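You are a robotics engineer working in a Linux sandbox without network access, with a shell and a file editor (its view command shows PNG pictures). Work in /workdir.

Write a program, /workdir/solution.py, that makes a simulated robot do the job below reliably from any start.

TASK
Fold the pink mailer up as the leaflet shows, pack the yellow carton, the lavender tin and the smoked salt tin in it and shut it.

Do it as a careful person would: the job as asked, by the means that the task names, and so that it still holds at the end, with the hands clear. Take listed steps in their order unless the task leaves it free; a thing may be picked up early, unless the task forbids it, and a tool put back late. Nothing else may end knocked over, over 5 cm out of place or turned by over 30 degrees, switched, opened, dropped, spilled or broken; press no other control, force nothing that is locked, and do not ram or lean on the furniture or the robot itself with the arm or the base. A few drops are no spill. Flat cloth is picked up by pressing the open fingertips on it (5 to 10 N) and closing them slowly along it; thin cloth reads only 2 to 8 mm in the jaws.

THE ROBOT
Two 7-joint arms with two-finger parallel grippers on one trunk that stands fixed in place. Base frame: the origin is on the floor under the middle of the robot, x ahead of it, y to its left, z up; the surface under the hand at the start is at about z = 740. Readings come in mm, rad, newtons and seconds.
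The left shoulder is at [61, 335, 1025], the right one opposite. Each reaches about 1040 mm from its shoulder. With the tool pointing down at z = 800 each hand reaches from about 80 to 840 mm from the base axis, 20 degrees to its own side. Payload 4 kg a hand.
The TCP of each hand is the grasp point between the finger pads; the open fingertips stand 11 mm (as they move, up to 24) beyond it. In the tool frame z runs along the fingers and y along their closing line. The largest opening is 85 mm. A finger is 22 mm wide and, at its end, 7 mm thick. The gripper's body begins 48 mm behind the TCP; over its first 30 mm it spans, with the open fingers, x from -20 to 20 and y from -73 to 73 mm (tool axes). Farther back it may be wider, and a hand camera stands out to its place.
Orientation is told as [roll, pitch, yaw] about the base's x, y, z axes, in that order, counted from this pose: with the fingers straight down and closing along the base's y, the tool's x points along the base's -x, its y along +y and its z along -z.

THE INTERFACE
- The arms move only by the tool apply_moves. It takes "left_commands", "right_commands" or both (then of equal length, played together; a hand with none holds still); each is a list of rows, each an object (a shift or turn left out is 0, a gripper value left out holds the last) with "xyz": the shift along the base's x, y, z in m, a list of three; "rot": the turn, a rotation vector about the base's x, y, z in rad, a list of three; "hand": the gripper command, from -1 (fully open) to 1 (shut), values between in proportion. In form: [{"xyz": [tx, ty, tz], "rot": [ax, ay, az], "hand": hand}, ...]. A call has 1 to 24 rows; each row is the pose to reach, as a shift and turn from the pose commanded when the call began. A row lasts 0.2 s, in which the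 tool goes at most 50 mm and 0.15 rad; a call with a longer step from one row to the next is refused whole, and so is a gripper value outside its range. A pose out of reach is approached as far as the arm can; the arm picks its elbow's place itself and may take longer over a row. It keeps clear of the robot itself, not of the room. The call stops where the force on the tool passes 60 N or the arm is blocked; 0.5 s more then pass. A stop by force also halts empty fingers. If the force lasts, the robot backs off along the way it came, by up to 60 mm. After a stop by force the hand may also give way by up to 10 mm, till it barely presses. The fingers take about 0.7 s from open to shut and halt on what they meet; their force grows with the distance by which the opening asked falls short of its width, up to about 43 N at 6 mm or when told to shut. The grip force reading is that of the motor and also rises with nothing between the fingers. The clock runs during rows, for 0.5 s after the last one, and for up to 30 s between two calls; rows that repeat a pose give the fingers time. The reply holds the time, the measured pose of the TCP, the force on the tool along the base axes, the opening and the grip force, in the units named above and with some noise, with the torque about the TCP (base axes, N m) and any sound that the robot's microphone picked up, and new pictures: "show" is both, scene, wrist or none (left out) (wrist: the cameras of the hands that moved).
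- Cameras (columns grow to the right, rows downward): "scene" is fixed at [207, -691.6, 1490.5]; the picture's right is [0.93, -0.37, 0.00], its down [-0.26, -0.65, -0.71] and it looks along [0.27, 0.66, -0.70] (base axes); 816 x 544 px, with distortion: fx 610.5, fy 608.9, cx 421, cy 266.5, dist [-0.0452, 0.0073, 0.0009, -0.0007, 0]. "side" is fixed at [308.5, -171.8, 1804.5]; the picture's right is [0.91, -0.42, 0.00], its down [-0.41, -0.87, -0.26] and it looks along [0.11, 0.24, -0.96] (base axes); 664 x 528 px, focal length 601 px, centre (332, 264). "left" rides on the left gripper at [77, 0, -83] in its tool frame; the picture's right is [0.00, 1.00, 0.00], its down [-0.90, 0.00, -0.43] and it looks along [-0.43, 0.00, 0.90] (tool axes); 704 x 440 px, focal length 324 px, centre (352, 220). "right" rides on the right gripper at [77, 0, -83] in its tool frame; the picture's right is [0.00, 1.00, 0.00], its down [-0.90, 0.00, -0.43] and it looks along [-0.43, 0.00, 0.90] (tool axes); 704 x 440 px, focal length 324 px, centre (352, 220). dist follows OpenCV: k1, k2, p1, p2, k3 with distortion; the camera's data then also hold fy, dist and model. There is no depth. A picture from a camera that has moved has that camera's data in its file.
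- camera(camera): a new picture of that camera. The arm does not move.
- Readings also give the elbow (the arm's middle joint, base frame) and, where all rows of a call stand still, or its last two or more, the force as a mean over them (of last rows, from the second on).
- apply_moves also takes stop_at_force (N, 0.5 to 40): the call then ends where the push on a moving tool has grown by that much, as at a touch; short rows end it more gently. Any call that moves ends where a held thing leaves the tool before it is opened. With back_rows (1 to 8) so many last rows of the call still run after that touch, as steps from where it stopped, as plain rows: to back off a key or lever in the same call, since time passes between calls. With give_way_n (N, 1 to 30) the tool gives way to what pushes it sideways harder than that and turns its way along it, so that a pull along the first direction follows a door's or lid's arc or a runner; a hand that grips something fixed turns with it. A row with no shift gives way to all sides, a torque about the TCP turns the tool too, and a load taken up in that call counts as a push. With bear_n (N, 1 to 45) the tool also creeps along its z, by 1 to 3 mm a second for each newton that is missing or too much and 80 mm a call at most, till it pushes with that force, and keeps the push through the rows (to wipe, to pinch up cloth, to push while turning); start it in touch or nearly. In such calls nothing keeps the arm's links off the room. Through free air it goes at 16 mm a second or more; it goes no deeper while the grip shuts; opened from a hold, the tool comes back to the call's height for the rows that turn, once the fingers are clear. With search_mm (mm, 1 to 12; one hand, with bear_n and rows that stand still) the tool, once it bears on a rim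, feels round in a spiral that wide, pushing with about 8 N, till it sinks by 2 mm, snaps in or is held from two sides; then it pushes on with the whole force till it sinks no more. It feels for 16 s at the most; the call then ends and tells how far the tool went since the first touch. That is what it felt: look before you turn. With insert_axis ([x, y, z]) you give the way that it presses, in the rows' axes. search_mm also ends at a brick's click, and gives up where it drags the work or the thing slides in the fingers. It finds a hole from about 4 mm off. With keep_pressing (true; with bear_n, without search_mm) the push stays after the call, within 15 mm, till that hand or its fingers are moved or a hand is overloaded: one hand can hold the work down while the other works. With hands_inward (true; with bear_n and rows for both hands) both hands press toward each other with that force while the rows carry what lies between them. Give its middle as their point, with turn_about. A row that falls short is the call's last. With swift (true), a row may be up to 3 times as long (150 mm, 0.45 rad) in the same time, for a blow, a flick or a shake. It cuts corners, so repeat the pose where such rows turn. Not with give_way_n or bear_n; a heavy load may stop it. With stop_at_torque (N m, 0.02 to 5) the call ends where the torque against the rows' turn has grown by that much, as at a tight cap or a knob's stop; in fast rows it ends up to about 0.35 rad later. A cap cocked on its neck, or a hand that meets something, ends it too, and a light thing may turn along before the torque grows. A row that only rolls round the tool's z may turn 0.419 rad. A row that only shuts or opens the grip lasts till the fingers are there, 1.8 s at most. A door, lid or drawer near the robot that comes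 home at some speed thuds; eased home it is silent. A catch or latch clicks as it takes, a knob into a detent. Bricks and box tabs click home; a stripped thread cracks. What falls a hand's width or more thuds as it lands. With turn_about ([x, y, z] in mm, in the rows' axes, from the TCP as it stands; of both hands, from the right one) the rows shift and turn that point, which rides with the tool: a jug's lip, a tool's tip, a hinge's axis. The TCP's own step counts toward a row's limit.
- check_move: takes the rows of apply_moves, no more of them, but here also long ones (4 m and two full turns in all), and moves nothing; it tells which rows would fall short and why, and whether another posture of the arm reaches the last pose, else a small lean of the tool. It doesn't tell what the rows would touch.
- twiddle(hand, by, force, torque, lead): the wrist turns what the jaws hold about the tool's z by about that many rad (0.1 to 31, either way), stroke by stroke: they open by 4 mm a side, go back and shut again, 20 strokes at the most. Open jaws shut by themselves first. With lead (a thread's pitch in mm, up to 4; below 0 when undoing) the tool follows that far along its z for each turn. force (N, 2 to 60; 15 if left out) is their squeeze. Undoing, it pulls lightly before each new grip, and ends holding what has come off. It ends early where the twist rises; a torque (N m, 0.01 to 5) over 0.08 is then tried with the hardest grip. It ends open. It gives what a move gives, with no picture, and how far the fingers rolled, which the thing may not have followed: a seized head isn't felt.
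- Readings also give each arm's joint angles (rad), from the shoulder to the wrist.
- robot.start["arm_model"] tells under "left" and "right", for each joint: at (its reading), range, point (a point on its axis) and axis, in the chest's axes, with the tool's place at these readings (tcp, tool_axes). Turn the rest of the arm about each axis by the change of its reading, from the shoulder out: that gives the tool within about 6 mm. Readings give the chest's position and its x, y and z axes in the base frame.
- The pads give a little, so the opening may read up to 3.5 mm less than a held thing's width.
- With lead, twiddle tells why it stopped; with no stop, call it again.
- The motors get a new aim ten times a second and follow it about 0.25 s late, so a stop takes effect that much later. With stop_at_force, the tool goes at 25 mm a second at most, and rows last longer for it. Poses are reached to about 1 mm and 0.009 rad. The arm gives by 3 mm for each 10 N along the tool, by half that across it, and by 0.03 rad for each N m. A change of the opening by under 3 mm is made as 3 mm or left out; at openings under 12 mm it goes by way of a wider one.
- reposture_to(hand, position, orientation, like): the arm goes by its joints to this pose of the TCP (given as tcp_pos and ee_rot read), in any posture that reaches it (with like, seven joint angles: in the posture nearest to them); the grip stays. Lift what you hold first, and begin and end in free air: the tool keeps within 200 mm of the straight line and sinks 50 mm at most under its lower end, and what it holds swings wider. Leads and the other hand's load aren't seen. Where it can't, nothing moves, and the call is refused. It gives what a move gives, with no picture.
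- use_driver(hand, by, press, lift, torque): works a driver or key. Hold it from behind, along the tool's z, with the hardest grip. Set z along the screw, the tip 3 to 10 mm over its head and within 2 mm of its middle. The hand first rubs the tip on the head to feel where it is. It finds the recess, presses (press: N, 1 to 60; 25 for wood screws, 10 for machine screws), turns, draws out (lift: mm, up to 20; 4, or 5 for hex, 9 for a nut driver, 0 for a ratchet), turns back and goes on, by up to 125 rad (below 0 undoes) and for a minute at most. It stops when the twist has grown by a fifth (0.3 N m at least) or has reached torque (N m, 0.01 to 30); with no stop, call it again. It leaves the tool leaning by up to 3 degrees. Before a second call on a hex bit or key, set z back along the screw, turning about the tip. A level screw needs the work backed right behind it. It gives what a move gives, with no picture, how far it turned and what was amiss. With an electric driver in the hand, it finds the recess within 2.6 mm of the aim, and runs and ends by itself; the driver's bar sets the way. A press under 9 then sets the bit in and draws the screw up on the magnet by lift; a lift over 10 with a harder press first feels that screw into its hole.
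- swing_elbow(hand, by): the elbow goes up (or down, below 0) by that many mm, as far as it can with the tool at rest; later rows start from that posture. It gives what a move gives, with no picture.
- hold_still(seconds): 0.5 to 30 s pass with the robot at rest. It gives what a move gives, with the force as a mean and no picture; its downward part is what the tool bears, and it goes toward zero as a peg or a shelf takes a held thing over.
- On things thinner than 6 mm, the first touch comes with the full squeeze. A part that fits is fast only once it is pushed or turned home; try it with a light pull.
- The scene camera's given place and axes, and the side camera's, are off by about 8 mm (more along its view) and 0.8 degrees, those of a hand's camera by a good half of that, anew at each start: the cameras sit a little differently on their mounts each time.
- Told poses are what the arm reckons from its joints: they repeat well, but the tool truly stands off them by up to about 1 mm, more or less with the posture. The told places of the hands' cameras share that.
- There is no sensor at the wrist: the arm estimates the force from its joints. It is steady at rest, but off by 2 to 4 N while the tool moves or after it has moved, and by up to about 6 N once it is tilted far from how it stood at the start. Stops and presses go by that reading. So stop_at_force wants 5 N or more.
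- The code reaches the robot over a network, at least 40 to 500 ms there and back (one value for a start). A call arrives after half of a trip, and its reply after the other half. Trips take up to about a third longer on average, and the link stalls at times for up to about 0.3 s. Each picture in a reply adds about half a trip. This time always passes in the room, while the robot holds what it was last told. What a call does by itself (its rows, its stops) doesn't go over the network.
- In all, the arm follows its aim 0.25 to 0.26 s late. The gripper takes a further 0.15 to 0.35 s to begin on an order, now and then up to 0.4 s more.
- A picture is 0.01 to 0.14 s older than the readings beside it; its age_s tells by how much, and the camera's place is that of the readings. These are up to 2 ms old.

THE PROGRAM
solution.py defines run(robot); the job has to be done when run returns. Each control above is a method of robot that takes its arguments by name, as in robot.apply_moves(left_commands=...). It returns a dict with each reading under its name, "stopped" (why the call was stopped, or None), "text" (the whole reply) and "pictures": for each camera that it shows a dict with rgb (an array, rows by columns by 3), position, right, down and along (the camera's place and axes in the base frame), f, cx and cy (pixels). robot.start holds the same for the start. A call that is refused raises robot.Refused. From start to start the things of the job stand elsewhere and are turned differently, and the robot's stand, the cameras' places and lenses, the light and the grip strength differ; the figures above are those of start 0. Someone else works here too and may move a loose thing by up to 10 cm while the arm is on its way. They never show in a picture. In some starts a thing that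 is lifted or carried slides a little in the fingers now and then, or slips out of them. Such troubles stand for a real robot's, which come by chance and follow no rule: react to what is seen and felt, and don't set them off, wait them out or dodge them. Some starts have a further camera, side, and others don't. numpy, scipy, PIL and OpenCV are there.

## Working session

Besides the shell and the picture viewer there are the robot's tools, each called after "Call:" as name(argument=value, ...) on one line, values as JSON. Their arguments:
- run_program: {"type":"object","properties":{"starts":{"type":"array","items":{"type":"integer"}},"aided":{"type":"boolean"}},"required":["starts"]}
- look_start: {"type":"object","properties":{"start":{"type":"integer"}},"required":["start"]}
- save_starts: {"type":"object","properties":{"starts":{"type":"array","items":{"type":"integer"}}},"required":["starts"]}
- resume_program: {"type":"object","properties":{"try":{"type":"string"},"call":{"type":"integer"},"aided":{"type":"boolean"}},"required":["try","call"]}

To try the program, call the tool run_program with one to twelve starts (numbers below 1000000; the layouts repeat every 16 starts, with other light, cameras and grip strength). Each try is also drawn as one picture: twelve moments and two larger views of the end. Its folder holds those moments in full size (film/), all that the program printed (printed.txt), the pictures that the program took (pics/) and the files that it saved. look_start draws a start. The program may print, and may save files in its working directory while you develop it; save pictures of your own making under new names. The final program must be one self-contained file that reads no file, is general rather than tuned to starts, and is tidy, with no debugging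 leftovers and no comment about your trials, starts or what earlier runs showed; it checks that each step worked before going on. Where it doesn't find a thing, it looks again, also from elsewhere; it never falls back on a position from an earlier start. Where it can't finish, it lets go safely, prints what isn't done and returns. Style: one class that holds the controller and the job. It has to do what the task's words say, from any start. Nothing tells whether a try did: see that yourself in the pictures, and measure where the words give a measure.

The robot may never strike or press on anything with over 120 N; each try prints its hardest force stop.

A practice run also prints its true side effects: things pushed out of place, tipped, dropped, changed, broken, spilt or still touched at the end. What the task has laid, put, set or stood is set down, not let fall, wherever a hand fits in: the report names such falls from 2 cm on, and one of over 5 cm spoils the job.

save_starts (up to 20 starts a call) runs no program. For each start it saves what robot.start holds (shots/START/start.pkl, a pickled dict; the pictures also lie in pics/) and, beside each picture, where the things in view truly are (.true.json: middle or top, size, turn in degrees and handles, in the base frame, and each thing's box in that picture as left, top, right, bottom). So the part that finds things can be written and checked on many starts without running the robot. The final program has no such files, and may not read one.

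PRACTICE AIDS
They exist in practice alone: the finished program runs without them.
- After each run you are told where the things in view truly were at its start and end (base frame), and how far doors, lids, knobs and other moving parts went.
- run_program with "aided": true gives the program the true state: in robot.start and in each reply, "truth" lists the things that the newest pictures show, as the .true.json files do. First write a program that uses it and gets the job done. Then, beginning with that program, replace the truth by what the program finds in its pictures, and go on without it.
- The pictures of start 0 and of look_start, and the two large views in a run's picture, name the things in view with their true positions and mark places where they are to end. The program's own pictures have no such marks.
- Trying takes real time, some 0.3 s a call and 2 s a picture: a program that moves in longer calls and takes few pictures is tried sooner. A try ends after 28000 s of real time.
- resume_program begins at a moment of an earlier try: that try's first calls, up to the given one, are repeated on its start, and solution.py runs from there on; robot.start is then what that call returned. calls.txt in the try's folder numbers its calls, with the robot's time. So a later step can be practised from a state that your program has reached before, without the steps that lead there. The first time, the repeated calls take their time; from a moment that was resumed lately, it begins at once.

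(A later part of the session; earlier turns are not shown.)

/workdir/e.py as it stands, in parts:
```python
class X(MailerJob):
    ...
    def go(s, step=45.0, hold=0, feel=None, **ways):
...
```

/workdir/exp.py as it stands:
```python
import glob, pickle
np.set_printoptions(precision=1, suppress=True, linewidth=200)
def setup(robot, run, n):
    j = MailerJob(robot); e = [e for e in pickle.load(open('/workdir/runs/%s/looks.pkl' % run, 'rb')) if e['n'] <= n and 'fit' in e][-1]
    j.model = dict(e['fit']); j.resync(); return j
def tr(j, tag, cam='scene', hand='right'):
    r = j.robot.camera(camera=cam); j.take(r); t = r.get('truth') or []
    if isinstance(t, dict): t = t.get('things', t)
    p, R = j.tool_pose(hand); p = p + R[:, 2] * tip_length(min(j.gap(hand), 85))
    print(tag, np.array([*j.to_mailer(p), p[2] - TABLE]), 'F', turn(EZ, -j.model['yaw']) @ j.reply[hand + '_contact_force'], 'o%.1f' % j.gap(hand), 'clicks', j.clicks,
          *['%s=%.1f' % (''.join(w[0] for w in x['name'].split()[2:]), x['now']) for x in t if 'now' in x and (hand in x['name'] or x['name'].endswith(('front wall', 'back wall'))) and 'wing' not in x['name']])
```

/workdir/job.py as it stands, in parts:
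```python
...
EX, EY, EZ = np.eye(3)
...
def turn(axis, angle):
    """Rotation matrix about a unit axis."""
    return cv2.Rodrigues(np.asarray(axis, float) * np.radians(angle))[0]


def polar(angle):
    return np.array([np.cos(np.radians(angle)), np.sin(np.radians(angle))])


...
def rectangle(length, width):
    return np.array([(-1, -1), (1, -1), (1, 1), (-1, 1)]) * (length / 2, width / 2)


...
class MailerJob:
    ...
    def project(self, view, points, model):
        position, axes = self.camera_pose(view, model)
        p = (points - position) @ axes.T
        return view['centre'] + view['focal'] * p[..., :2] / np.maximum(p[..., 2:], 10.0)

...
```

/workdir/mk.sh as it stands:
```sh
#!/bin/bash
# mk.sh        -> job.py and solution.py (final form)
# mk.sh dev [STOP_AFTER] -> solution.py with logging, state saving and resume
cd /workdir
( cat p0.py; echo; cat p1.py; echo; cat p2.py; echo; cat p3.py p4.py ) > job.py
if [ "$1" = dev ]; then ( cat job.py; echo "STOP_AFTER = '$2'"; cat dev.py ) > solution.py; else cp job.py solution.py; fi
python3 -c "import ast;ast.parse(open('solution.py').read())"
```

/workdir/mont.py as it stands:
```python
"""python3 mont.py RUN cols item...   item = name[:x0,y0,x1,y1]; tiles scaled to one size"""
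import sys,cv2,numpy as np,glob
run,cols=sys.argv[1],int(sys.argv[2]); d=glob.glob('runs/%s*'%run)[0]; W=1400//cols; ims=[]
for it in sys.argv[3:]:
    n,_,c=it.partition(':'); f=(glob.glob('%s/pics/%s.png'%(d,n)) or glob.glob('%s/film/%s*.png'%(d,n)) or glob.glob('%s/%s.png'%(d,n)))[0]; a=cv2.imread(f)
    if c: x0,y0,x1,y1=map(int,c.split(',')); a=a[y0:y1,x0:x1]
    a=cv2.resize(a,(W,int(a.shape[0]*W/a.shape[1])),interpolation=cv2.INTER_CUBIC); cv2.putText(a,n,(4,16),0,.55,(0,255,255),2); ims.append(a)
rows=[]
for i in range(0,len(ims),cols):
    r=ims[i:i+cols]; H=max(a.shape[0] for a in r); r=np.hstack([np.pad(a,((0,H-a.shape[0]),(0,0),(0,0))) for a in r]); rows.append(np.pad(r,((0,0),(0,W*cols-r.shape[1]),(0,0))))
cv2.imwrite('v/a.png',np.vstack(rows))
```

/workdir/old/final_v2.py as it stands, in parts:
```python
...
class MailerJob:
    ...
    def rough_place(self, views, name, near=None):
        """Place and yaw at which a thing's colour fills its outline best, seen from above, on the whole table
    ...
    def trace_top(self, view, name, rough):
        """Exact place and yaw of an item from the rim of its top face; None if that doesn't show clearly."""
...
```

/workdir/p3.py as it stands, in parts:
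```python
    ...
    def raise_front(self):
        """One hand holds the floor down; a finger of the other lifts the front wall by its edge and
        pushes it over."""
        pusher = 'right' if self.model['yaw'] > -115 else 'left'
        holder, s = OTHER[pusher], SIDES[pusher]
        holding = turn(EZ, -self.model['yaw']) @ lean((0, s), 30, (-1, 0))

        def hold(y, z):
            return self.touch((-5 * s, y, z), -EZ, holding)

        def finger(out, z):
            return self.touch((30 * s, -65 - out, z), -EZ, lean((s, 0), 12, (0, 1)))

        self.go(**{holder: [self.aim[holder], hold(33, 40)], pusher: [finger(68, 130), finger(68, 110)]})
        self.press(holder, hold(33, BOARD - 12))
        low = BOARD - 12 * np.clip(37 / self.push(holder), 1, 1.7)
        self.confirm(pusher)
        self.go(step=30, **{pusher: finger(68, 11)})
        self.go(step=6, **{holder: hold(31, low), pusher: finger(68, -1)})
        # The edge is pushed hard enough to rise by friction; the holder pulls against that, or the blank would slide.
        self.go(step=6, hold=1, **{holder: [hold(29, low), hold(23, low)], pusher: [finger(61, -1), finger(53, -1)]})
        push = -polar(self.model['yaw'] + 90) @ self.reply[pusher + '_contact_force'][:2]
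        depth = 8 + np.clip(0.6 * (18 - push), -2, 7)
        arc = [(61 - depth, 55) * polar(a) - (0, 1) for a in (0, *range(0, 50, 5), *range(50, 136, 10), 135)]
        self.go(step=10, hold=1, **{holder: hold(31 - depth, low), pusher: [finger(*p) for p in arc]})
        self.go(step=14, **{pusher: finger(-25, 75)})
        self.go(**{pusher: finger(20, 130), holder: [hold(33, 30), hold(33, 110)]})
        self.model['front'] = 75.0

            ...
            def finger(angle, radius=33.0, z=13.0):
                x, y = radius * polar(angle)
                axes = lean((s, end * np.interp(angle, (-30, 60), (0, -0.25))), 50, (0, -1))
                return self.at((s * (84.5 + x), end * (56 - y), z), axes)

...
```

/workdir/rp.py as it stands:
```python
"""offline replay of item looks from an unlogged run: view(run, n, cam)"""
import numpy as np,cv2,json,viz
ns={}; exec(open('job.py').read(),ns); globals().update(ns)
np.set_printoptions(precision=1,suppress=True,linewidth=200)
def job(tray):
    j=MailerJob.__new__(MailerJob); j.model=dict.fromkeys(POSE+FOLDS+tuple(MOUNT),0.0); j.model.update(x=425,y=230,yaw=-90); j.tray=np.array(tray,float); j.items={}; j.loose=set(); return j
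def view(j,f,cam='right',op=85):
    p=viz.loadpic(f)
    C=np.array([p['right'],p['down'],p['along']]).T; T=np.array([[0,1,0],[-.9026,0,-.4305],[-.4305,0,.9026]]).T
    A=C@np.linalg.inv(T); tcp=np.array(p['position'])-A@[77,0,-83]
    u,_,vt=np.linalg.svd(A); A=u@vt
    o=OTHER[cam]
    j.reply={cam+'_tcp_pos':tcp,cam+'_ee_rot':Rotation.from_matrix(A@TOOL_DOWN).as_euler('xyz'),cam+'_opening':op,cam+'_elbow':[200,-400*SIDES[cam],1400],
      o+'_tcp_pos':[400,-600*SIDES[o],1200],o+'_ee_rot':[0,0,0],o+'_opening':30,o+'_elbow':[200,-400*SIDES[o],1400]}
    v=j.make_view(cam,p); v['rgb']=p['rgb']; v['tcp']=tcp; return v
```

Call:
run_program(starts=[137], aided=true)

```text
start 137: the program ran to its end; ended at 47 s after 34 calls; force stops 1, the hardest at 60 N; side effects: gift box is still touched; picture: runs/074_start137/film.png
truly, at the start (base frame, mm): pink mailer middle [312.0, 215.0, 741.0], turned -99.0 degrees; yellow carton middle [390.0, -310.0, 755.0], turned 2.0 degrees; pink mailer inside top [316.0, 214.0, 743.0], turned -99.0 degrees; lavender tin middle [384.0, -150.0, 756.0], turned 2.0 degrees; smoked salt tin middle [387.0, -230.0, 756.0], turned 2.0 degrees; orange prep tray middle [387.0, -232.0, 745.0], turned 2.0 degrees; pink mailer back wall middle [396.0, 202.0, 741.0], turned to -0.0 degrees (shut 90.0, open 0.0); pink mailer lid middle [477.0, 190.0, 741.0], turned to -0.0 degrees (shut 90.0, open 0.0); pink mailer right lid wing middle [463.0, 91.0, 741.0], turned to 0.0 degrees (shut 90.0, open 0.0); pink mailer right back ear middle [377.0, 95.0, 741.0], turned to 0.0 degrees (shut 90.0, open 0.0); napkin middle [576.0, -434.0, 757.0], its own corners [[554.0, -435.0, 740.0], [509.0, -507.0, 741.0], [603.0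, -436.0, 741.0], [611.0, -310.0, 743.0]], 23% lying open; pink mailer tuck flap middle [556.0, 178.0, 741.0], turned to -0.0 degrees (shut 90.0, open 0.0); pink mailer left lid wing middle [493.0, 288.0, 741.0], turned to 0.0 degrees (shut 90.0, open 0.0); pink mailer left back ear middle [410.0, 310.0, 741.0], turned to 0.0 degrees (shut 90.0, open 0.0); pink mailer right outer wall middle [294.0, 97.0, 741.0], turned to -0.0 degrees (shut 90.0, open 0.0); pink mailer right wall top middle [289.0, 64.0, 741.0], turned to 0.0 degrees (shut 90.0, open 0.0)
truly, at the end (base frame, mm): pink mailer middle [308.0, 215.0, 741.0], turned -99.0 degrees; yellow carton middle [390.0, -310.0, 755.0], turned 2.0 degrees; pink mailer inside top [312.0, 214.0, 743.0], turned -99.0 degrees; lavender tin middle [384.0, -150.0, 756.0], turned 2.0 degrees; smoked salt tin middle [387.0, -230.0, 756.0], turned 2.0 degrees; pink mailer back wall middle [391.0, 202.0, 742.0], turned to 0.0 degrees (shut 90.0, open 0.0); pink mailer front wall middle [245.0, 225.0, 770.0], turned to 71.3 degrees (shut 90.0, open 0.0); pink mailer right front ear middle [228.0, 117.0, 769.0], turned to -0.9 degrees (shut 90.0, open 0.0); pink mailer left back ear middle [406.0, 310.0, 742.0], turned to 0.0 degrees (shut 90.0, open 0.0); pink mailer left outer wall middle [326.0, 332.0, 742.0], turned to 0.2 degrees (shut 90.0, open 0.0); pink mailer right outer wall middle [290.0, 97.0, 742.0], turned to 0.1 degrees (shut 90.0, open 0.0); pink mailer left front ear middle [261.0, 332.0, 769.0], turned to -0.9 degrees (shut 90.0, open 0.0); pink mailer right back ear middle [373.0, 95.0, 742.0], turned to 0.2 degrees (shut 90.0, open 0.0); pink mailer lid middle [473.0, 189.0, 742.0], turned to -0.0 degrees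 (shut 90.0, open 0.0); pink mailer left wall top middle [331.0, 366.0, 742.0], turned to -0.0 degrees (shut 90.0, open 0.0); pink mailer right wall top middle [284.0, 64.0, 742.0], turned to -0.0 degrees (shut 90.0, open 0.0)
truly, parts that move: pink mailer back wall turns from 90 (shut) to 0 (open) degrees: -0 at the start, -0 to -0 on the way, 0 at the end; pink mailer lid turns from 90 (shut) to 0 (open) degrees: -0 at the start, -0 to -0 on the way, -0 at the end; pink mailer right lid wing turns from 90 (shut) to 0 (open) degrees: 0 at the start, 0 to 0 on the way, 0 at the end; pink mailer right back ear turns from 90 (shut) to 0 (open) degrees: 0 at the start, 0 to 0.2 on the way, 0.2 at the end; pink mailer tuck flap turns from 90 (shut) to 0 (open) degrees: -0 at the start, -0 to -0 on the way, -0 at the end; pink mailer left lid wing turns from 90 (shut) to 0 (open) degrees: 0 at the start, 0 to 0 on the way, -0 at the end; pink mailer left back ear turns from 90 (shut) to 0 (open) degrees: 0 at the start, 0 to 0 on the way, 0 at the end; pink mailer right outer wall turns from 90 (shut) to 0 (open) degrees: -0 at the start, -0 to 0.1 on the way, 0.1 at the end
-98.91705291758154
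start l [-2.1 34.4  3.6] [-4.2 12.4 35.2] [ 278.  681. 1105.] r [  26.3 -125.     0.1] [ -0.1 -10.7   0.1] [ 144.  -42. 1320.] w -0.0 m [0.  1.4] 0
 l [-1.8 32.2  3.5] [-2.3 15.6 33.4] [ 276.  682. 1106.] r [ 25.7 -74.1  54.3] [-0.  -4.4  1.5] [ 167.  -80. 1346.] w 82.6 m [0.2 0.4] 0
 l [-1.8 31.7  3.5] [-2.1 14.8 33.4] [ 276.  682. 1106.] r [ 25.7 -66.5  55. ] [-2.9 -4.5  1. ] [ 171.  -81. 1345.] w 90.6 m [0.2 0.4] 0
 l [-1.6 31.5  3.5] [-2.2 14.6 33.4] [ 276.  682. 1106.] r [ 25.6 -58.   54.3] [-1.5 -5.8  2. ] [ 177.  -82. 1344.] w 99.8 m [0.2 0.4] 0
 l [-1.6 31.3  3.5] [-2.3 14.3 33.7] [ 276.  682. 1106.] r [ 25.5 -49.1  52.3] [-1.3 -4.2  1.6] [ 182.  -82. 1342.] w 109.8 m [ 0.3 -0.6] 0
 l [-1.6 31.2  3.5] [-2.  14.1 33.5] [ 276.  682. 1106.] r [ 25.5 -40.7  48. ] [-1.7 -2.6  2.4] [ 188.  -82. 1339.] w 120.1 m [ 0.3 -0.6] 0
 l [-1.5 31.   3.5] [-2.4 13.9 33.4] [ 276.  682. 1106.] r [ 25.8 -32.8  42.8] [-1.8 -2.7  3.2] [ 194.  -80. 1336.] w 130.4 m [ 0.3 -0.6] 0
 l [-1.3 31.2  3.6] [-2.2 13.6 33.5] [ 276.  682. 1106.] r [ 25.6 -29.8  40.1] [-1.7 -2.3  5.2] [ 196.  -79. 1334.] w 134.8 m [ 0.3 -0.6] 0
stopped in row 3 (left hand): the force on the tool passed its limit at 60 N (the readings are from after the stop); the commanded pose is now the measured one
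stop l [-0.7 30.   5.6] [3.4 0.8 6.8] [ 274.  684. 1105.] r [ 25.3 -35.3  66.9] [-0.3 -0.9  1.4] [ 186.  -91. 1348.] w 71.3 m [ 0.7 -2.6] 0
```

View /workdir/runs/073_start137/film.png

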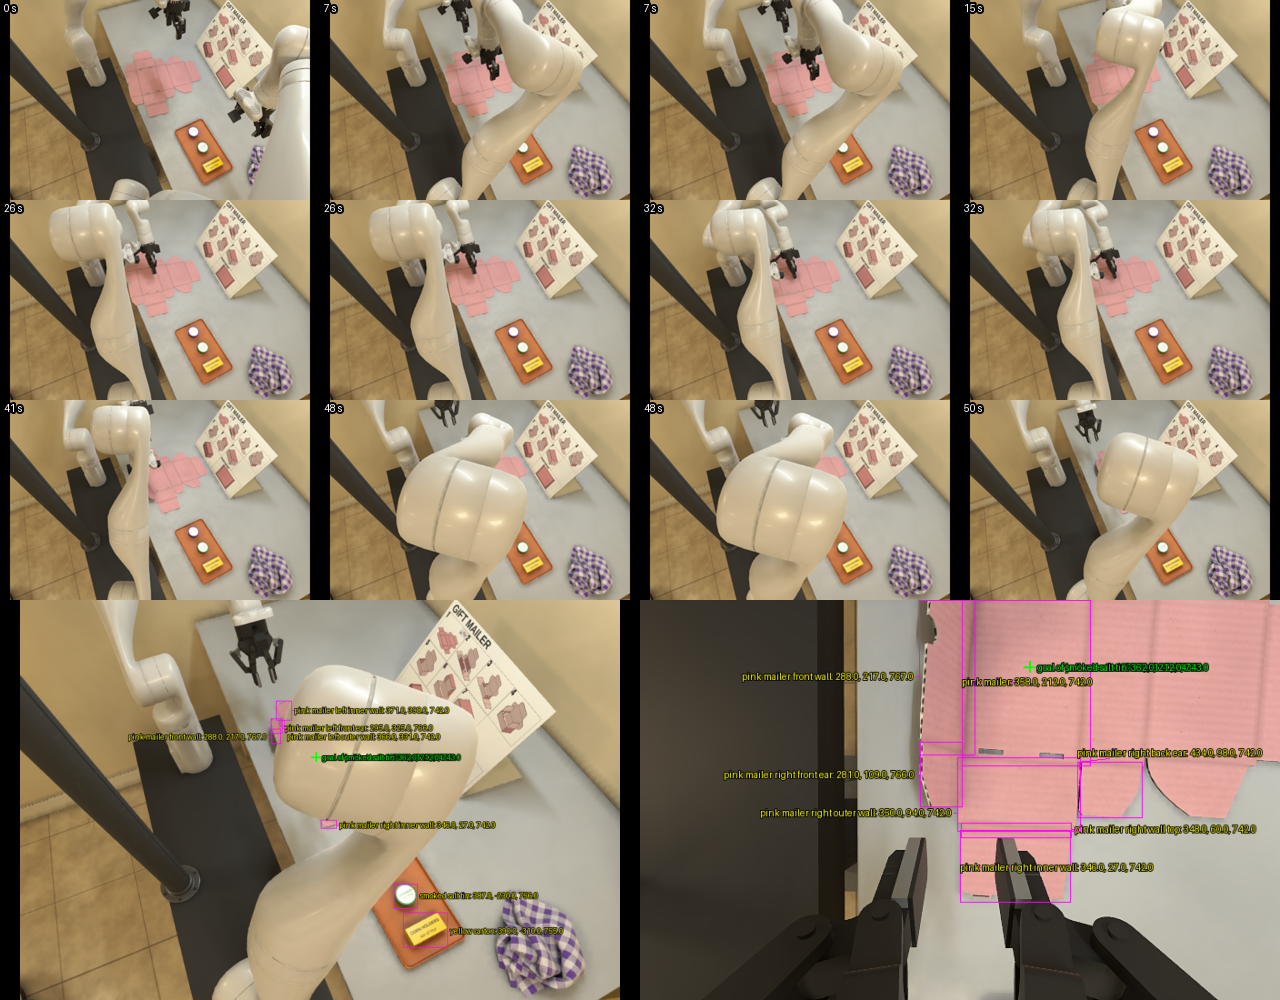

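```bash
cd /workdir; python3 - <<'EOF'
s=open('p3.py').read()
old=s[s.index("        arc = [(61 - depth, 55)"):s.index("        self.go(step=14, **{pusher: finger(-25, 75)})")]
new='''        angles = 0, *range(0, 50, 5), *range(50, 136, 10), 135
        easing = np.interp(angles, (45, 80), (31 - depth, 31)), np.interp(angles, (70, 100), (low, 0.6 * low))
        self.go(step=10, hold=1, **{holder: list(map(hold, *easing)),
                                    pusher: [finger(*(61 - depth, 55) * polar(a) - (0, 1)) for a in angles]})
'''
s=s.replace(old,new)
open('p3.py','w').write(s)
EOF
cp old/e_front.py e.py; ./mk.sh; cat job.py exp.py e.py > solution.py
```

```text
(no output)
```

Call:
run_program(starts=[137,129,142,124,105], aided=true)

```text
start 137: the program ran to its end; ended at 45 s after 23 calls; force stops 0; side effects: none; picture: runs/075_start137/film.png
truly, at the start (base frame, mm): pink mailer middle [312.0, 215.0, 741.0], turned -99.0 degrees; yellow carton middle [390.0, -310.0, 755.0], turned 2.0 degrees; pink mailer inside top [316.0, 214.0, 743.0], turned -99.0 degrees; lavender tin middle [384.0, -150.0, 756.0], turned 2.0 degrees; smoked salt tin middle [387.0, -230.0, 756.0], turned 2.0 degrees; orange prep tray middle [387.0, -232.0, 745.0], turned 2.0 degrees; pink mailer back wall middle [396.0, 202.0, 741.0], turned to -0.0 degrees (shut 90.0, open 0.0); pink mailer lid middle [477.0, 190.0, 741.0], turned to -0.0 degrees (shut 90.0, open 0.0); pink mailer right lid wing middle [463.0, 91.0, 741.0], turned to 0.0 degrees (shut 90.0, open 0.0); pink mailer right back ear middle [377.0, 95.0, 741.0], turned to 0.0 degrees (shut 90.0, open 0.0); napkin middle [576.0, -434.0, 757.0], its own corners [[554.0, -435.0, 740.0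], [509.0, -507.0, 741.0], [603.0, -436.0, 741.0], [611.0, -310.0, 743.0]], 23% lying open; pink mailer tuck flap middle [556.0, 178.0, 741.0], turned to -0.0 degrees (shut 90.0, open 0.0); pink mailer left lid wing middle [493.0, 288.0, 741.0], turned to 0.0 degrees (shut 90.0, open 0.0); pink mailer left back ear middle [410.0, 310.0, 741.0], turned to 0.0 degrees (shut 90.0, open 0.0); pink mailer right outer wall middle [294.0, 97.0, 741.0], turned to -0.0 degrees (shut 90.0, open 0.0); pink mailer right wall top middle [289.0, 64.0, 741.0], turned to 0.0 degrees (shut 90.0, open 0.0)
truly, at the end (base frame, mm): pink mailer middle [312.0, 215.0, 742.0], turned -99.0 degrees; yellow carton middle [390.0, -310.0, 755.0], turned 2.0 degrees; pink mailer inside top [316.0, 214.0, 743.0], turned -99.0 degrees; lavender tin middle [384.0, -150.0, 756.0], turned 2.0 degrees; smoked salt tin middle [387.0, -230.0, 756.0], turned 2.0 degrees; pink mailer left front ear middle [264.0, 332.0, 768.0], turned to 0.0 degrees (shut 90.0, open 0.0); pink mailer right front ear middle [231.0, 117.0, 768.0], turned to 0.0 degrees (shut 90.0, open 0.0); pink mailer right wall top middle [289.0, 64.0, 742.0], turned to -0.0 degrees (shut 90.0, open 0.0); pink mailer right inner wall middle [283.0, 31.0, 742.0], turned to -0.0 degrees (shut 90.0, open 0.0); pink mailer right outer wall middle [294.0, 97.0, 742.0], turned to 0.0 degrees (shut 90.0, open 0.0); pink mailer left wall top middle [335.0, 366.0, 742.0], turned to -0.0 degrees (shut 90.0, open 0.0); pink mailer left inner wall middle [340.0, 399.0, 742.0], turned to -0.0 degrees (shut 90.0, open 0.0); pink mailer left outer wall middle [330.0, 332.0, 742.0], turned to 0.0 degrees (shut 90.0, open 0.0); pink mailer right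 back ear middle [377.0, 95.0, 742.0], turned to 0.0 degrees (shut 90.0, open 0.0); pink mailer front wall middle [247.0, 225.0, 769.0], turned to 67.0 degrees (shut 90.0, open 0.0); pink mailer left back ear middle [410.0, 310.0, 742.0], turned to 0.0 degrees (shut 90.0, open 0.0)
truly, parts that move: pink mailer back wall turns from 90 (shut) to 0 (open) degrees: -0 at the start, -0 to -0 on the way, 0 at the end; pink mailer lid turns from 90 (shut) to 0 (open) degrees: -0 at the start, -0 to -0 on the way, -0 at the end; pink mailer right lid wing turns from 90 (shut) to 0 (open) degrees: 0 at the start, 0 to 0 on the way, 0 at the end; pink mailer right back ear turns from 90 (shut) to 0 (open) degrees: 0 at the start, 0 to 0 on the way, 0 at the end; pink mailer tuck flap turns from 90 (shut) to 0 (open) degrees: -0 at the start, -0 to -0 on the way, -0 at the end; pink mailer left lid wing turns from 90 (shut) to 0 (open) degrees: 0 at the start, 0 to 0 on the way, -0 at the end; pink mailer left back ear turns from 90 (shut) to 0 (open) degrees: 0 at the start, 0 to 0 on the way, 0 at the end; pink mailer right outer wall turns from 90 (shut) to 0 (open) degrees: -0 at the start, -0 to -0 on the way, 0 at the end
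P10 H37 pull14 | w67(67.0) sup0.89 d1.0

start 129: the program ran to its end; ended at 45 s after 23 calls; force stops 0; side effects: none; picture: runs/075_start129/film.png
truly, at the start (base frame, mm): pink mailer middle [446.0, 102.0, 741.0], turned -86.0 degrees; yellow carton middle [746.0, -187.0, 755.0], turned 111.0 degrees; pink mailer inside top [450.0, 102.0, 743.0], turned -86.0 degrees; lavender tin middle [596.0, -244.0, 756.0], turned 111.0 degrees; smoked salt tin middle [671.0, -215.0, 756.0], turned 111.0 degrees; pink mailer front wall middle [362.0, 95.0, 741.0], turned to 0.0 degrees (shut 90.0, open 0.0); pink mailer back wall middle [531.0, 108.0, 741.0], turned to -0.0 degrees (shut 90.0, open 0.0); pink mailer left outer wall middle [437.0, 220.0, 741.0], turned to -0.0 degrees (shut 90.0, open 0.0); pink mailer left front ear middle [355.0, 204.0, 741.0], turned to -0.0 degrees (shut 90.0, open 0.0); pink mailer left back ear middle [521.0, 216.0, 741.0], turned to 0.0 degrees (shut 90.0, open 0.0); pink mailer right outer wall middle [455.0, -17.0, 741.0], turned to -0.0 degrees (shut 90.0, open 0.0); pink mailer left wall top middle [435.0, 254.0, 741.0], turned to 0.0 degrees (shut 90.0, open 0.0); pink mailer right inner wall middle [460.0, -84.0, 741.0], turned to 0.0 degrees (shut 90.0, open 0.0); pink mailer right front ear middle [372.0, -13.0, 741.0], turned to -0.0 degrees (shut 90.0, open 0.0); pink mailer right back ear middle [537.0, 0.0, 741.0], turned to 0.0 degrees (shut 90.0, open 0.0); pink mailer right wall top middle [458.0, -51.0, 741.0], turned to 0.0 degrees (shut 90.0, open 0.0)
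truly, at the end (base frame, mm): pink mailer middle [446.0, 101.0, 742.0], turned -86.0 degrees; yellow carton middle [746.0, -187.0, 755.0], turned 111.0 degrees; pink mailer inside top [450.0, 102.0, 743.0], turned -86.0 degrees; lavender tin middle [596.0, -244.0, 756.0], turned 111.0 degrees; smoked salt tin middle [671.0, -215.0, 756.0], turned 111.0 degrees; pink mailer right front ear middle [390.0, -12.0, 768.0], turned to 0.0 degrees (shut 90.0, open 0.0); pink mailer left front ear middle [373.0, 205.0, 768.0], turned to 0.0 degrees (shut 90.0, open 0.0); pink mailer left wall top middle [435.0, 254.0, 742.0], turned to -0.0 degrees (shut 90.0, open 0.0); pink mailer left inner wall middle [432.0, 287.0, 742.0], turned to -0.0 degrees (shut 90.0, open 0.0); pink mailer right wall top middle [458.0, -51.0, 742.0], turned to -0.0 degrees (shut 90.0, open 0.0); pink mailer left outer wall middle [437.0, 220.0, 742.0], turned to 0.0 degrees (shut 90.0, open 0.0); pink mailer right inner wall middle [461.0, -84.0, 742.0], turned to -0.0 degrees (shut 90.0, open 0.0); pink mailer right outer wall middle [455.0, -17.0, 742.0], turned to 0.0 degrees (shut 90.0, open 0.0); pink mailer left back ear middle [521.0, 216.0, 742.0], turned to 0.0 degrees (shut 90.0, open 0.0); pink mailer right back ear middle [538.0, -1.0, 742.0], turned to 0.0 degrees (shut 90.0, open 0.0); pink mailer front wall middle [381.0, 96.0, 769.0], turned to 68.0 degrees (shut 90.0, open 0.0)
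truly, parts that move: pink mailer front wall turns from 90 (shut) to 0 (open) degrees: 0 at the start, 0 to 133.3 on the way, 68 at the end; pink mailer back wall turns from 90 (shut) to 0 (open) degrees: -0 at the start, -0 to -0 on the way, 0 at the end; pink mailer left outer wall turns from 90 (shut) to 0 (open) degrees: -0 at the start, -0 to -0 on the way, 0 at the end; pink mailer left front ear turns from 90 (shut) to 0 (open) degrees: -0 at the start, -0 to -0 on the way, 0 at the end; pink mailer left back ear turns from 90 (shut) to 0 (open) degrees: 0 at the start, 0 to 0 on the way, 0 at the end; pink mailer right outer wall turns from 90 (shut) to 0 (open) degrees: -0 at the start, -0 to -0 on the way, 0 at the end; pink mailer left wall top turns from 90 (shut) to 0 (open) degrees: 0 at the start, 0 to 0 on the way, -0 at the end; pink mailer right inner wall turns from 90 (shut) to 0 (open) degrees: 0 at the start, 0 to 0 on the way, -0 at the end
P12 H31 pull10 | w67(68.0) sup0.87 d0.1

start 142: the program ran to its end; ended at 57 s after 23 calls; force stops 0; side effects: none; picture: runs/075_start142/film.png
truly, at the start (base frame, mm): pink mailer middle [465.0, 306.0, 741.0], turned -155.0 degrees; yellow carton middle [426.0, -188.0, 755.0], turned -18.0 degrees; pink mailer inside top [466.0, 302.0, 743.0], turned -155.0 degrees; lavender tin middle [476.0, -36.0, 756.0], turned -18.0 degrees; smoked salt tin middle [451.0, -112.0, 756.0], turned -18.0 degrees; orange prep tray middle [450.0, -114.0, 745.0], turned -18.0 degrees; pink mailer left front ear middle [527.0, 427.0, 741.0], turned to -0.0 degrees (shut 90.0, open 0.0); pink mailer left outer wall middle [572.0, 356.0, 741.0], turned to -0.0 degrees (shut 90.0, open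 0.0); pink mailer front wall middle [429.0, 382.0, 741.0], turned to 0.0 degrees (shut 90.0, open 0.0); pink mailer left wall top middle [603.0, 371.0, 741.0], turned to 0.0 degrees (shut 90.0, open 0.0); pink mailer left inner wall middle [633.0, 385.0, 741.0], turned to 0.0 degrees (shut 90.0, open 0.0); pink mailer left back ear middle [598.0, 277.0, 741.0], turned to 0.0 degrees (shut 90.0, open 0.0); pink mailer back wall middle [501.0, 229.0, 741.0], turned to -0.0 degrees (shut 90.0, open 0.0); pink mailer right front ear middle [331.0, 334.0, 741.0], turned to -0.0 degrees (shut 90.0, open 0.0); pink mailer tuck flap middle [570.0, 83.0, 741.0], turned to -0.0 degrees (shut 90.0, open 0.0); pink mailer right outer wall middle [357.0, 255.0, 741.0], turned to -0.0 degrees (shut 90.0, open 0.0)
truly, at the end (base frame, mm): pink mailer middle [466.0, 309.0, 742.0], turned -155.0 degrees; yellow carton middle [426.0, -188.0, 755.0], turned -18.0 degrees; pink mailer inside top [468.0, 305.0, 743.0], turned -155.0 degrees; lavender tin middle [476.0, -36.0, 756.0], turned -18.0 degrees; smoked salt tin middle [451.0, -112.0, 756.0], turned -18.0 degrees; pink mailer right lid wing middle [448.0, 115.0, 742.0], turned to 0.0 degrees (shut 90.0, open 0.0); pink mailer front wall middle [438.0, 367.0, 770.0], turned to 70.0 degrees (shut 90.0, open 0.0); pink mailer left front ear middle [537.0, 413.0, 769.0], turned to -1.1 degrees (shut 90.0, open 0.0); pink mailer right back ear middle [403.0, 187.0, 742.0], turned to 0.0 degrees (shut 90.0, open 0.0); pink mailer lid middle [537.0, 157.0, 742.0], turned to -0.0 degrees (shut 90.0, open 0.0); pink mailer back wall middle [502.0, 232.0, 742.0], turned to 0.0 degrees (shut 90.0, open 0.0); pink mailer tuck flap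 middle [571.0, 86.0, 742.0], turned to -0.0 degrees (shut 90.0, open 0.0); pink mailer right outer wall middle [358.0, 258.0, 742.0], turned to 0.0 degrees (shut 90.0, open 0.0); pink mailer right wall top middle [328.0, 243.0, 742.0], turned to -0.0 degrees (shut 90.0, open 0.0); pink mailer right front ear middle [340.0, 321.0, 769.0], turned to -1.1 degrees (shut 90.0, open 0.0); pink mailer left outer wall middle [574.0, 360.0, 742.0], turned to -0.0 degrees (shut 90.0, open 0.0)
truly, parts that move: pink mailer left front ear turns from 90 (shut) to 0 (open) degrees: -0 at the start, -2.4 to -0 on the way, -1.1 at the end; pink mailer left outer wall turns from 90 (shut) to 0 (open) degrees: -0 at the start, -0 to 0.1 on the way, -0 at the end; pink mailer front wall turns from 90 (shut) to 0 (open) degrees: 0 at the start, 0 to 136 on the way, 70 at the end; pink mailer left wall top turns from 90 (shut) to 0 (open) degrees: 0 at the start, 0 to 0 on the way, -0 at the end; pink mailer left inner wall turns from 90 (shut) to 0 (open) degrees: 0 at the start, 0 to 0 on the way, 0 at the end; pink mailer left back ear turns from 90 (shut) to 0 (open) degrees: 0 at the start, 0 to 0 on the way, 0 at the end; pink mailer back wall turns from 90 (shut) to 0 (open) degrees: -0 at the start, -0 to 0.1 on the way, 0 at the end; pink mailer right front ear turns from 90 (shut) to 0 (open) degrees: -0 at the start, -2.4 to -0 on the way, -1.1 at the end
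P17 H29 pull15 | w70(70.0) sup0.84 d1.9

start 124: the program ran to its end; ended at 44 s after 23 calls; force stops 0; side effects: none; picture: runs/075_start124/film.png
truly, at the start (base frame, mm): pink mailer middle [383.0, 133.0, 741.0], turned -62.0 degrees; yellow carton middle [497.0, -393.0, 755.0], turned 28.0 degrees; pink mailer inside top [386.0, 135.0, 743.0], turned -62.0 degrees; lavender tin middle [421.0, -253.0, 756.0], turned 28.0 degrees; smoked salt tin middle [459.0, -323.0, 756.0], turned 28.0 degrees; pink mailer back wall middle [457.0, 173.0, 741.0], turned to -0.0 degrees (shut 90.0, open 0.0); pink mailer right back ear middle [508.0, 77.0, 741.0], turned to 0.0 degrees (shut 90.0, open 0.0); pink mailer right outer wall middle [439.0, 28.0, 741.0], turned to -0.0 degrees (shut 90.0, open 0.0); orange prep tray middle [460.0, -325.0, 745.0], turned 28.0 degrees; pink mailer right wall top middle [455.0, -2.0, 741.0], turned to 0.0 degrees (shut 90.0, open 0.0); pink mailer lid middle [530.0, 212.0, 741.0], turned to -0.0 degrees (shut 90.0, open 0.0); pink mailer right lid wing middle [578.0, 125.0, 741.0], turned to 0.0 degrees (shut 90.0, open 0.0); pink mailer front wall middle [309.0, 93.0, 741.0], turned to 0.0 degrees (shut 90.0, open 0.0); pink mailer right front ear middle [361.0, -2.0, 741.0], turned to -0.0 degrees (shut 90.0, open 0.0); pink mailer right inner wall middle [471.0, -31.0, 741.0], turned to 0.0 degrees (shut 90.0, open 0.0); pink mailer left back ear middle [404.0, 268.0, 741.0], turned to 0.0 degrees (shut 90.0, open 0.0)
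truly, at the end (base frame, mm): pink mailer middle [382.0, 133.0, 741.0], turned -62.0 degrees; yellow carton middle [497.0, -393.0, 755.0], turned 28.0 degrees; pink mailer inside top [386.0, 135.0, 743.0], turned -62.0 degrees; lavender tin middle [421.0, -253.0, 756.0], turned 28.0 degrees; smoked salt tin middle [459.0, -323.0, 756.0], turned 28.0 degrees; pink mailer right front ear middle [377.0, 7.0, 769.0], turned to -0.0 degrees (shut 90.0, open 0.0); pink mailer left back ear middle [403.0, 268.0, 742.0], turned to 0.0 degrees (shut 90.0, open 0.0); pink mailer left wall top middle [309.0, 267.0, 742.0], turned to -0.0 degrees (shut 90.0, open 0.0); pink mailer left outer wall middle [325.0, 238.0, 742.0], turned to 0.0 degrees (shut 90.0, open 0.0); pink mailer left inner wall middle [293.0, 297.0, 742.0], turned to -0.0 degrees (shut 90.0, open 0.0); pink mailer right outer wall middle [439.0, 28.0, 742.0], turned to 0.0 degrees (shut 90.0, open 0.0); pink mailer right wall top middle [455.0, -1.0, 742.0], turned to -0.0 degrees (shut 90.0, open 0.0); pink mailer left front ear middle [273.0, 198.0, 769.0], turned to -0.0 degrees (shut 90.0, open 0.0); pink mailer front wall middle [325.0, 102.0, 770.0], turned to 68.3 degrees (shut 90.0, open 0.0); pink mailer right inner wall middle [471.0, -31.0, 742.0], turned to -0.0 degrees (shut 90.0, open 0.0); pink mailer left lid wing middle [482.0, 300.0, 742.0], turned to -0.0 degrees (shut 90.0, open 0.0)
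truly, parts that move: pink mailer back wall turns from 90 (shut) to 0 (open) degrees: -0 at the start, -0 to -0 on the way, 0 at the end; pink mailer right back ear turns from 90 (shut) to 0 (open) degrees: 0 at the start, 0 to 0 on the way, 0 at the end; pink mailer right outer wall turns from 90 (shut) to 0 (open) degrees: -0 at the start, -0 to -0 on the way, 0 at the end; pink mailer right wall top turns from 90 (shut) to 0 (open) degrees: 0 at the start, 0 to 0 on the way, -0 at the end; pink mailer lid turns from 90 (shut) to 0 (open) degrees: -0 at the start, -0 to -0 on the way, -0 at the end; pink mailer right lid wing turns from 90 (shut) to 0 (open) degrees: 0 at the start, 0 to 0 on the way, 0 at the end; pink mailer front wall turns from 90 (shut) to 0 (open) degrees: 0 at the start, 0 to 134 on the way, 68.3 at the end; pink mailer right front ear turns from 90 (shut) to 0 (open) degrees: -0 at the start, -0 to -0 on the way, -0 at the end
P12 H36 pull11 | w68(68.3) sup0.88 d1.0

start 105: the program ran to its end; ended at 51 s after 23 calls; force stops 0; side effects: none; picture: runs/075_start105/film.png
truly, at the start (base frame, mm): pink mailer middle [312.0, 215.0, 741.0], turned -99.0 degrees; yellow carton middle [390.0, -310.0, 755.0], turned 2.0 degrees; pink mailer inside top [316.0, 214.0, 743.0], turned -99.0 degrees; lavender tin middle [384.0, -150.0, 756.0], turned 2.0 degrees; smoked salt tin middle [387.0, -230.0, 756.0], turned 2.0 degrees; orange prep tray middle [387.0, -232.0, 745.0], turned 2.0 degrees; pink mailer left lid wing middle [493.0, 288.0, 741.0], turned to 0.0 degrees (shut 90.0, open 0.0); pink mailer lid middle [477.0, 190.0, 741.0], turned to -0.0 degrees (shut 90.0, open 0.0); pink mailer left back ear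 middle [411.0, 310.0, 741.0], turned to 0.0 degrees (shut 90.0, open 0.0); pink mailer tuck flap middle [556.0, 177.0, 741.0], turned to -0.0 degrees (shut 90.0, open 0.0); pink mailer back wall middle [396.0, 202.0, 741.0], turned to -0.0 degrees (shut 90.0, open 0.0); napkin middle [576.0, -434.0, 757.0], its own corners [[554.0, -435.0, 740.0], [508.0, -507.0, 741.0], [603.0, -436.0, 741.0], [611.0, -310.0, 743.0]], 23% lying open; pink mailer right lid wing middle [463.0, 91.0, 741.0], turned to 0.0 degrees (shut 90.0, open 0.0); pink mailer left outer wall middle [330.0, 333.0, 741.0], turned to -0.0 degrees (shut 90.0, open 0.0); pink mailer right back ear middle [378.0, 95.0, 741.0], turned to 0.0 degrees (shut 90.0, open 0.0); pink mailer left wall top middle [335.0, 366.0, 741.0], turned to 0.0 degrees (shut 90.0, open 0.0)
truly, at the end (base frame, mm): pink mailer middle [312.0, 215.0, 742.0], turned -99.0 degrees; yellow carton middle [390.0, -310.0, 755.0], turned 2.0 degrees; pink mailer inside top [316.0, 214.0, 743.0], turned -99.0 degrees; lavender tin middle [384.0, -150.0, 756.0], turned 2.0 degrees; smoked salt tin middle [387.0, -230.0, 756.0], turned 2.0 degrees; pink mailer left front ear middle [265.0, 332.0, 769.0], turned to -0.0 degrees (shut 90.0, open 0.0); pink mailer right front ear middle [232.0, 117.0, 769.0], turned to -0.0 degrees (shut 90.0, open 0.0); pink mailer right wall top middle [289.0, 64.0, 742.0], turned to -0.0 degrees (shut 90.0, open 0.0); pink mailer right inner wall middle [284.0, 31.0, 742.0], turned to -0.0 degrees (shut 90.0, open 0.0); pink mailer left wall top middle [335.0, 366.0, 742.0], turned to -0.0 degrees (shut 90.0, open 0.0); pink mailer right outer wall middle [294.0, 97.0, 742.0], turned to 0.0 degrees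 (shut 90.0, open 0.0); pink mailer left inner wall middle [340.0, 399.0, 742.0], turned to -0.0 degrees (shut 90.0, open 0.0); pink mailer left outer wall middle [330.0, 332.0, 742.0], turned to 0.0 degrees (shut 90.0, open 0.0); pink mailer right back ear middle [378.0, 95.0, 742.0], turned to 0.0 degrees (shut 90.0, open 0.0); pink mailer front wall middle [248.0, 225.0, 770.0], turned to 69.1 degrees (shut 90.0, open 0.0); pink mailer left back ear middle [411.0, 310.0, 742.0], turned to 0.0 degrees (shut 90.0, open 0.0)
truly, parts that move: pink mailer left lid wing turns from 90 (shut) to 0 (open) degrees: 0 at the start, 0 to 0 on the way, -0 at the end; pink mailer lid turns from 90 (shut) to 0 (open) degrees: -0 at the start, -0 to -0 on the way, -0 at the end; pink mailer left back ear turns from 90 (shut) to 0 (open) degrees: 0 at the start, 0 to 0 on the way, 0 at the end; pink mailer tuck flap turns from 90 (shut) to 0 (open) degrees: -0 at the start, -0 to -0 on the way, -0 at the end; pink mailer back wall turns from 90 (shut) to 0 (open) degrees: -0 at the start, -0 to -0 on the way, 0 at the end; pink mailer right lid wing turns from 90 (shut) to 0 (open) degrees: 0 at the start, 0 to 0 on the way, 0 at the end; pink mailer left outer wall turns from 90 (shut) to 0 (open) degrees: -0 at the start, -0 to -0 on the way, 0 at the end; pink mailer right back ear turns from 90 (shut) to 0 (open) degrees: 0 at the start, 0 to 0 on the way, 0 at the end
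P11 H33 pull10 | w69(69.1) sup0.89 d0.3
```

```bash
cd /workdir; cp p3.py old/p3_arc.py; cat > t3.py <<'EOF'
import sys,glob,json,re
from rp import *
import rp
ns2={}; exec(open('old/final_v2.py').read(),ns2)
Old=ns2['MailerJob']
def both(f,near,tray):
    j=job(tray); v=view(j,f)
    a=Old.rough_place(j,[v],'yellow carton',near); b=j.rough_place([v],'yellow carton',near)
    ta=None if a is None else j.trace_top(v,'yellow carton',a); tb=None if b is None else j.trace_top(v,'yellow carton',b)
    return a,ta,b,tb
if __name__=='__main__':
  for n in ('211','215','238'):
    print(n,*both('runs/066_start131/pics/%s_right'%n,np.array([463,-191,97.]),[417,-204,102]))
EOF
python3 t3.py; ls runs/066_start130/pics | tr '\n' ' '
```

```text
211 [ 439. -195.   40.] None [ 459. -195.   95.] None
215 [ 439. -195.   40.] None [ 459. -195.   95.] None
238 [ 443. -187.   30.] None [ 467. -191.   95.] [ 467.2 -188.4   96.6]
000_left.json 000_left.png 000_right.json 000_right.png 000_scene.json 000_scene.png 000_side.json 000_side.png 005_left.json 005_left.png 006_right.json 006_right.png 009_left.json 009_left.png 010_right.json 010_right.png 012_left.json 012_left.png 013_right.json 013_right.png 017_left.json 017_left.png 030_left.json 030_left.png 031_right.json 031_right.png 036_left.json 036_left.png 054_left.json 054_left.png 055_right.json 055_right.png 059_left.json 059_left.png 077_left.json 077_left.png 078_right.json 078_right.png 082_right.json 082_right.png 091_left.json 091_left.png 092_right.json 092_right.png 096_right.json 096_right.png 109_left.json 109_left.png 110_right.json 110_right.png 114_left.json 114_left.png 127_left.json 127_left.png 128_right.json 128_right.png 133_right.json 133_right.png 138_right.json 138_right.png 159_left.json 159_left.png 160_right.json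 160_right.png 163_left.json 163_left.png 169_left.json 169_left.png 188_left.json 188_left.png 189_right.json 189_right.png 191_right.json 191_right.png 193_right.json 193_right.png 199_left.json 199_left.png 207_left.json 207_left.png 208_right.json 208_right.png 209_right.json 209_right.png 211_right.json 211_right.png 213_right.json 213_right.png 220_left.json 220_left.png 227_left.json 227_left.png 228_right.json 228_right.png 229_left.json 229_left.png 236_left.json 236_left.png 237_right.json 237_right.png 238_left.json 238_left.png 240_right.json 240_right.png 242_right.json 242_right.png 249_left.json 249_left.png 256_left.json 256_left.png 257_right.json 257_right.png 258_right.json 258_right.png 262_left.json 262_left.png 268_left.json 268_left.png 269_right.json 269_right.png 278_left.json 278_left.png 279_right.json 279_right.png 283_right.json 283_right.png 290_left.json 290_left.png 291_right.json 291_right.png 295_right.json 295_right.png 307_left.json 307_left.png 308_right.json 308_right.png 
```

```bash
cd /workdir; sed -n '/def trace_top/,$p' p1.py; python3 mont.py 066_start131 2 211_right 215_right 238_right 213_right 2>&1 | tail -1; ls runs/066_start131/pics | grep png | tr '\n' ' ' | cut -c 500-; cat runs/066_start131/printed.txt
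```

```text
    def trace_top(self, view, name, rough):
        """Exact place and yaw of an item from the rim of its top face; None if that doesn't show clearly."""
        top = self.ground(rough) + THINGS[name][1]

        def rim(shape):
            """Points and normals of the rim; shape is the carton's yaw, or the radius of a tin or its label."""
            if 'tin' in name:
                return CIRCLE * shape, CIRCLE
            points = [((x, 18 * s), (0, s)) for x in range(-36, 37, 8) for s in (-1, 1)]
            points += [((40 * s, y), (s, 0)) for y in range(-14, 15, 4) for s in (-1, 1)]
            return (np.array(points) @ turn(EZ, shape)[:2, :2].T).transpose(1, 0, 2)

        place, shape = rough[:2], 21.5 if 'tin' in name else rough[2]
        for step, count, gap in ((2.0, 8, 2.0), (0.8, 3, 1.2), (0.25, 3, 1.0)):
            steps = np.arange(-count, count + 1) * step
            places = place + np.array([(x, y) for x in steps for y in steps])
            trials = []
            for trial in np.unique(np.clip(shape + steps / 2, 19, 23.5)) if 'tin' in name else shape + steps * 2:
                points, normals = rim(trial)
                inner, outer = (np.insert(places[:, None] + points + s * normals, 2, top, axis=2) for s in (-gap, gap))
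                change = self.sample(view, view['smooth'], inner) - self.sample(view, view['smooth'], outer)
                shown = self.sample(view, ~view['hidden'], outer) > 0.99
                contrast = np.sqrt(np.linalg.norm(change, axis=2)) * shown
                k = contrast.mean(1).argmax()
                trials.append((contrast[k].mean(), trial, places[k], (contrast[k] > 4).mean()))
            _, shape, place, clear = max(trials, key=lambda t: t[0])
        return np.array([*place, shape]) if clear > 0.7 else None

 201_left.png 202_right.png 204_right.png 207_right.png 209_right.png 211_right.png 213_right.png 215_right.png 217_right.png 219_right.png 221_right.png 223_right.png 229_left.png 230_right.png 231_right.png 233_left.png 234_right.png 235_scene.png 236_side.png 238_right.png 240_right.png 242_right.png 244_right.png 246_right.png 248_right.png 250_right.png 253_right.png 255_right.png 257_right.png 262_left.png 263_right.png 264_right.png 266_left.png 267_right.png 268_scene.png 269_side.png 271_right.png 273_right.png 275_right.png 277_right.png 279_right.png 281_right.png 283_right.png 285_right.png 287_right.png 290_right.png 295_left.png 296_right.png 297_right.png 299_left.png 300_right.png 301_scene.png 302_side.png 304_right.png 306_right.png 308_right.png 310_right.png 312_right.png 314_right.png 316_right.png 318_right.png 320_right.png 322_right.png 328_left.png 329_right.png 330_right.png 332_left.png 333_right.png 334_scene.png 335_side.png 
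packing the yellow carton: the yellow carton cannot be made out
packing the yellow carton: the yellow carton cannot be made out
packing the yellow carton: the yellow carton cannot be made out
packing the yellow carton: the yellow carton cannot be made out
Not done: packing it, shutting it (packing the yellow carton did not work).
```

View /workdir/v/a.png

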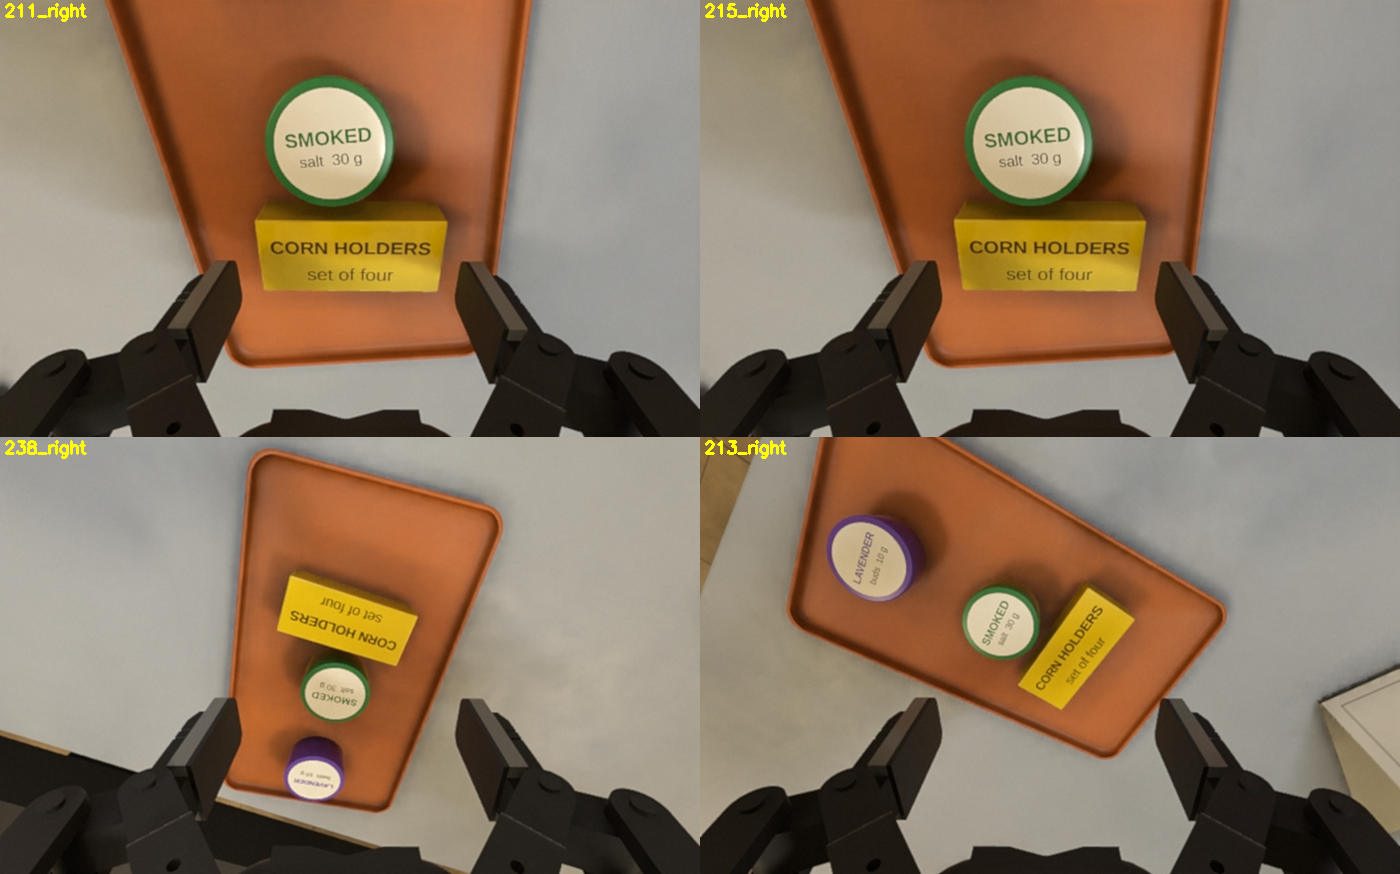

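```bash
cd /workdir; cat > t4.py <<'EOF'
import re
src=open('job.py').read().replace("        return np.array([*place, shape]) if clear > 0.7 else None","        self.dbg=(place,shape,clear,top)\n        return np.array([*place, shape]) if clear > 0.7 else None")
import rp
from rp import *
ns={}; exec(src,ns); rp.MailerJob=ns['MailerJob']
import sys
ims=[]
for f,near,tray in [('runs/066_start131/pics/211_right',[463,-191,97.],[417,-204,102]),('runs/066_start131/pics/213_right',[463,-191,97.],[417,-204,102])]:
    j=job(tray); v=view(j,f); r=j.rough_place([v],'yellow carton',np.array(near)); print(j.trace_top(v,'yellow carton',r),j.dbg,v['tcp'])
    place,shape,clear,top=j.dbg
    pts=np.insert(rectangle(80,36)@turn(EZ,shape)[:2,:2].T+place,2,top,axis=1)
    a=np.ascontiguousarray(v['rgb'][...,::-1]); a[v['hidden']]//=2
    cv2.polylines(a,[j.project(v,pts,j.model).round().astype(np.int32)],True,(255,0,0),1); ims.append(a)
cv2.imwrite('v/a.png',np.hstack(ims))
EOF
python3 t4.py
```

```text
None (array([ 457.6, -197.6]), np.float64(96.9), np.float64(0.4722222222222222), 766.0) [ 463.4 -193.4  791.9]
[ 458.4 -191.2   96.6] (array([ 458.4, -191.2]), np.float64(96.6), np.float64(0.7222222222222222), 766.0) [ 443.5 -193.8  860.2]
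```

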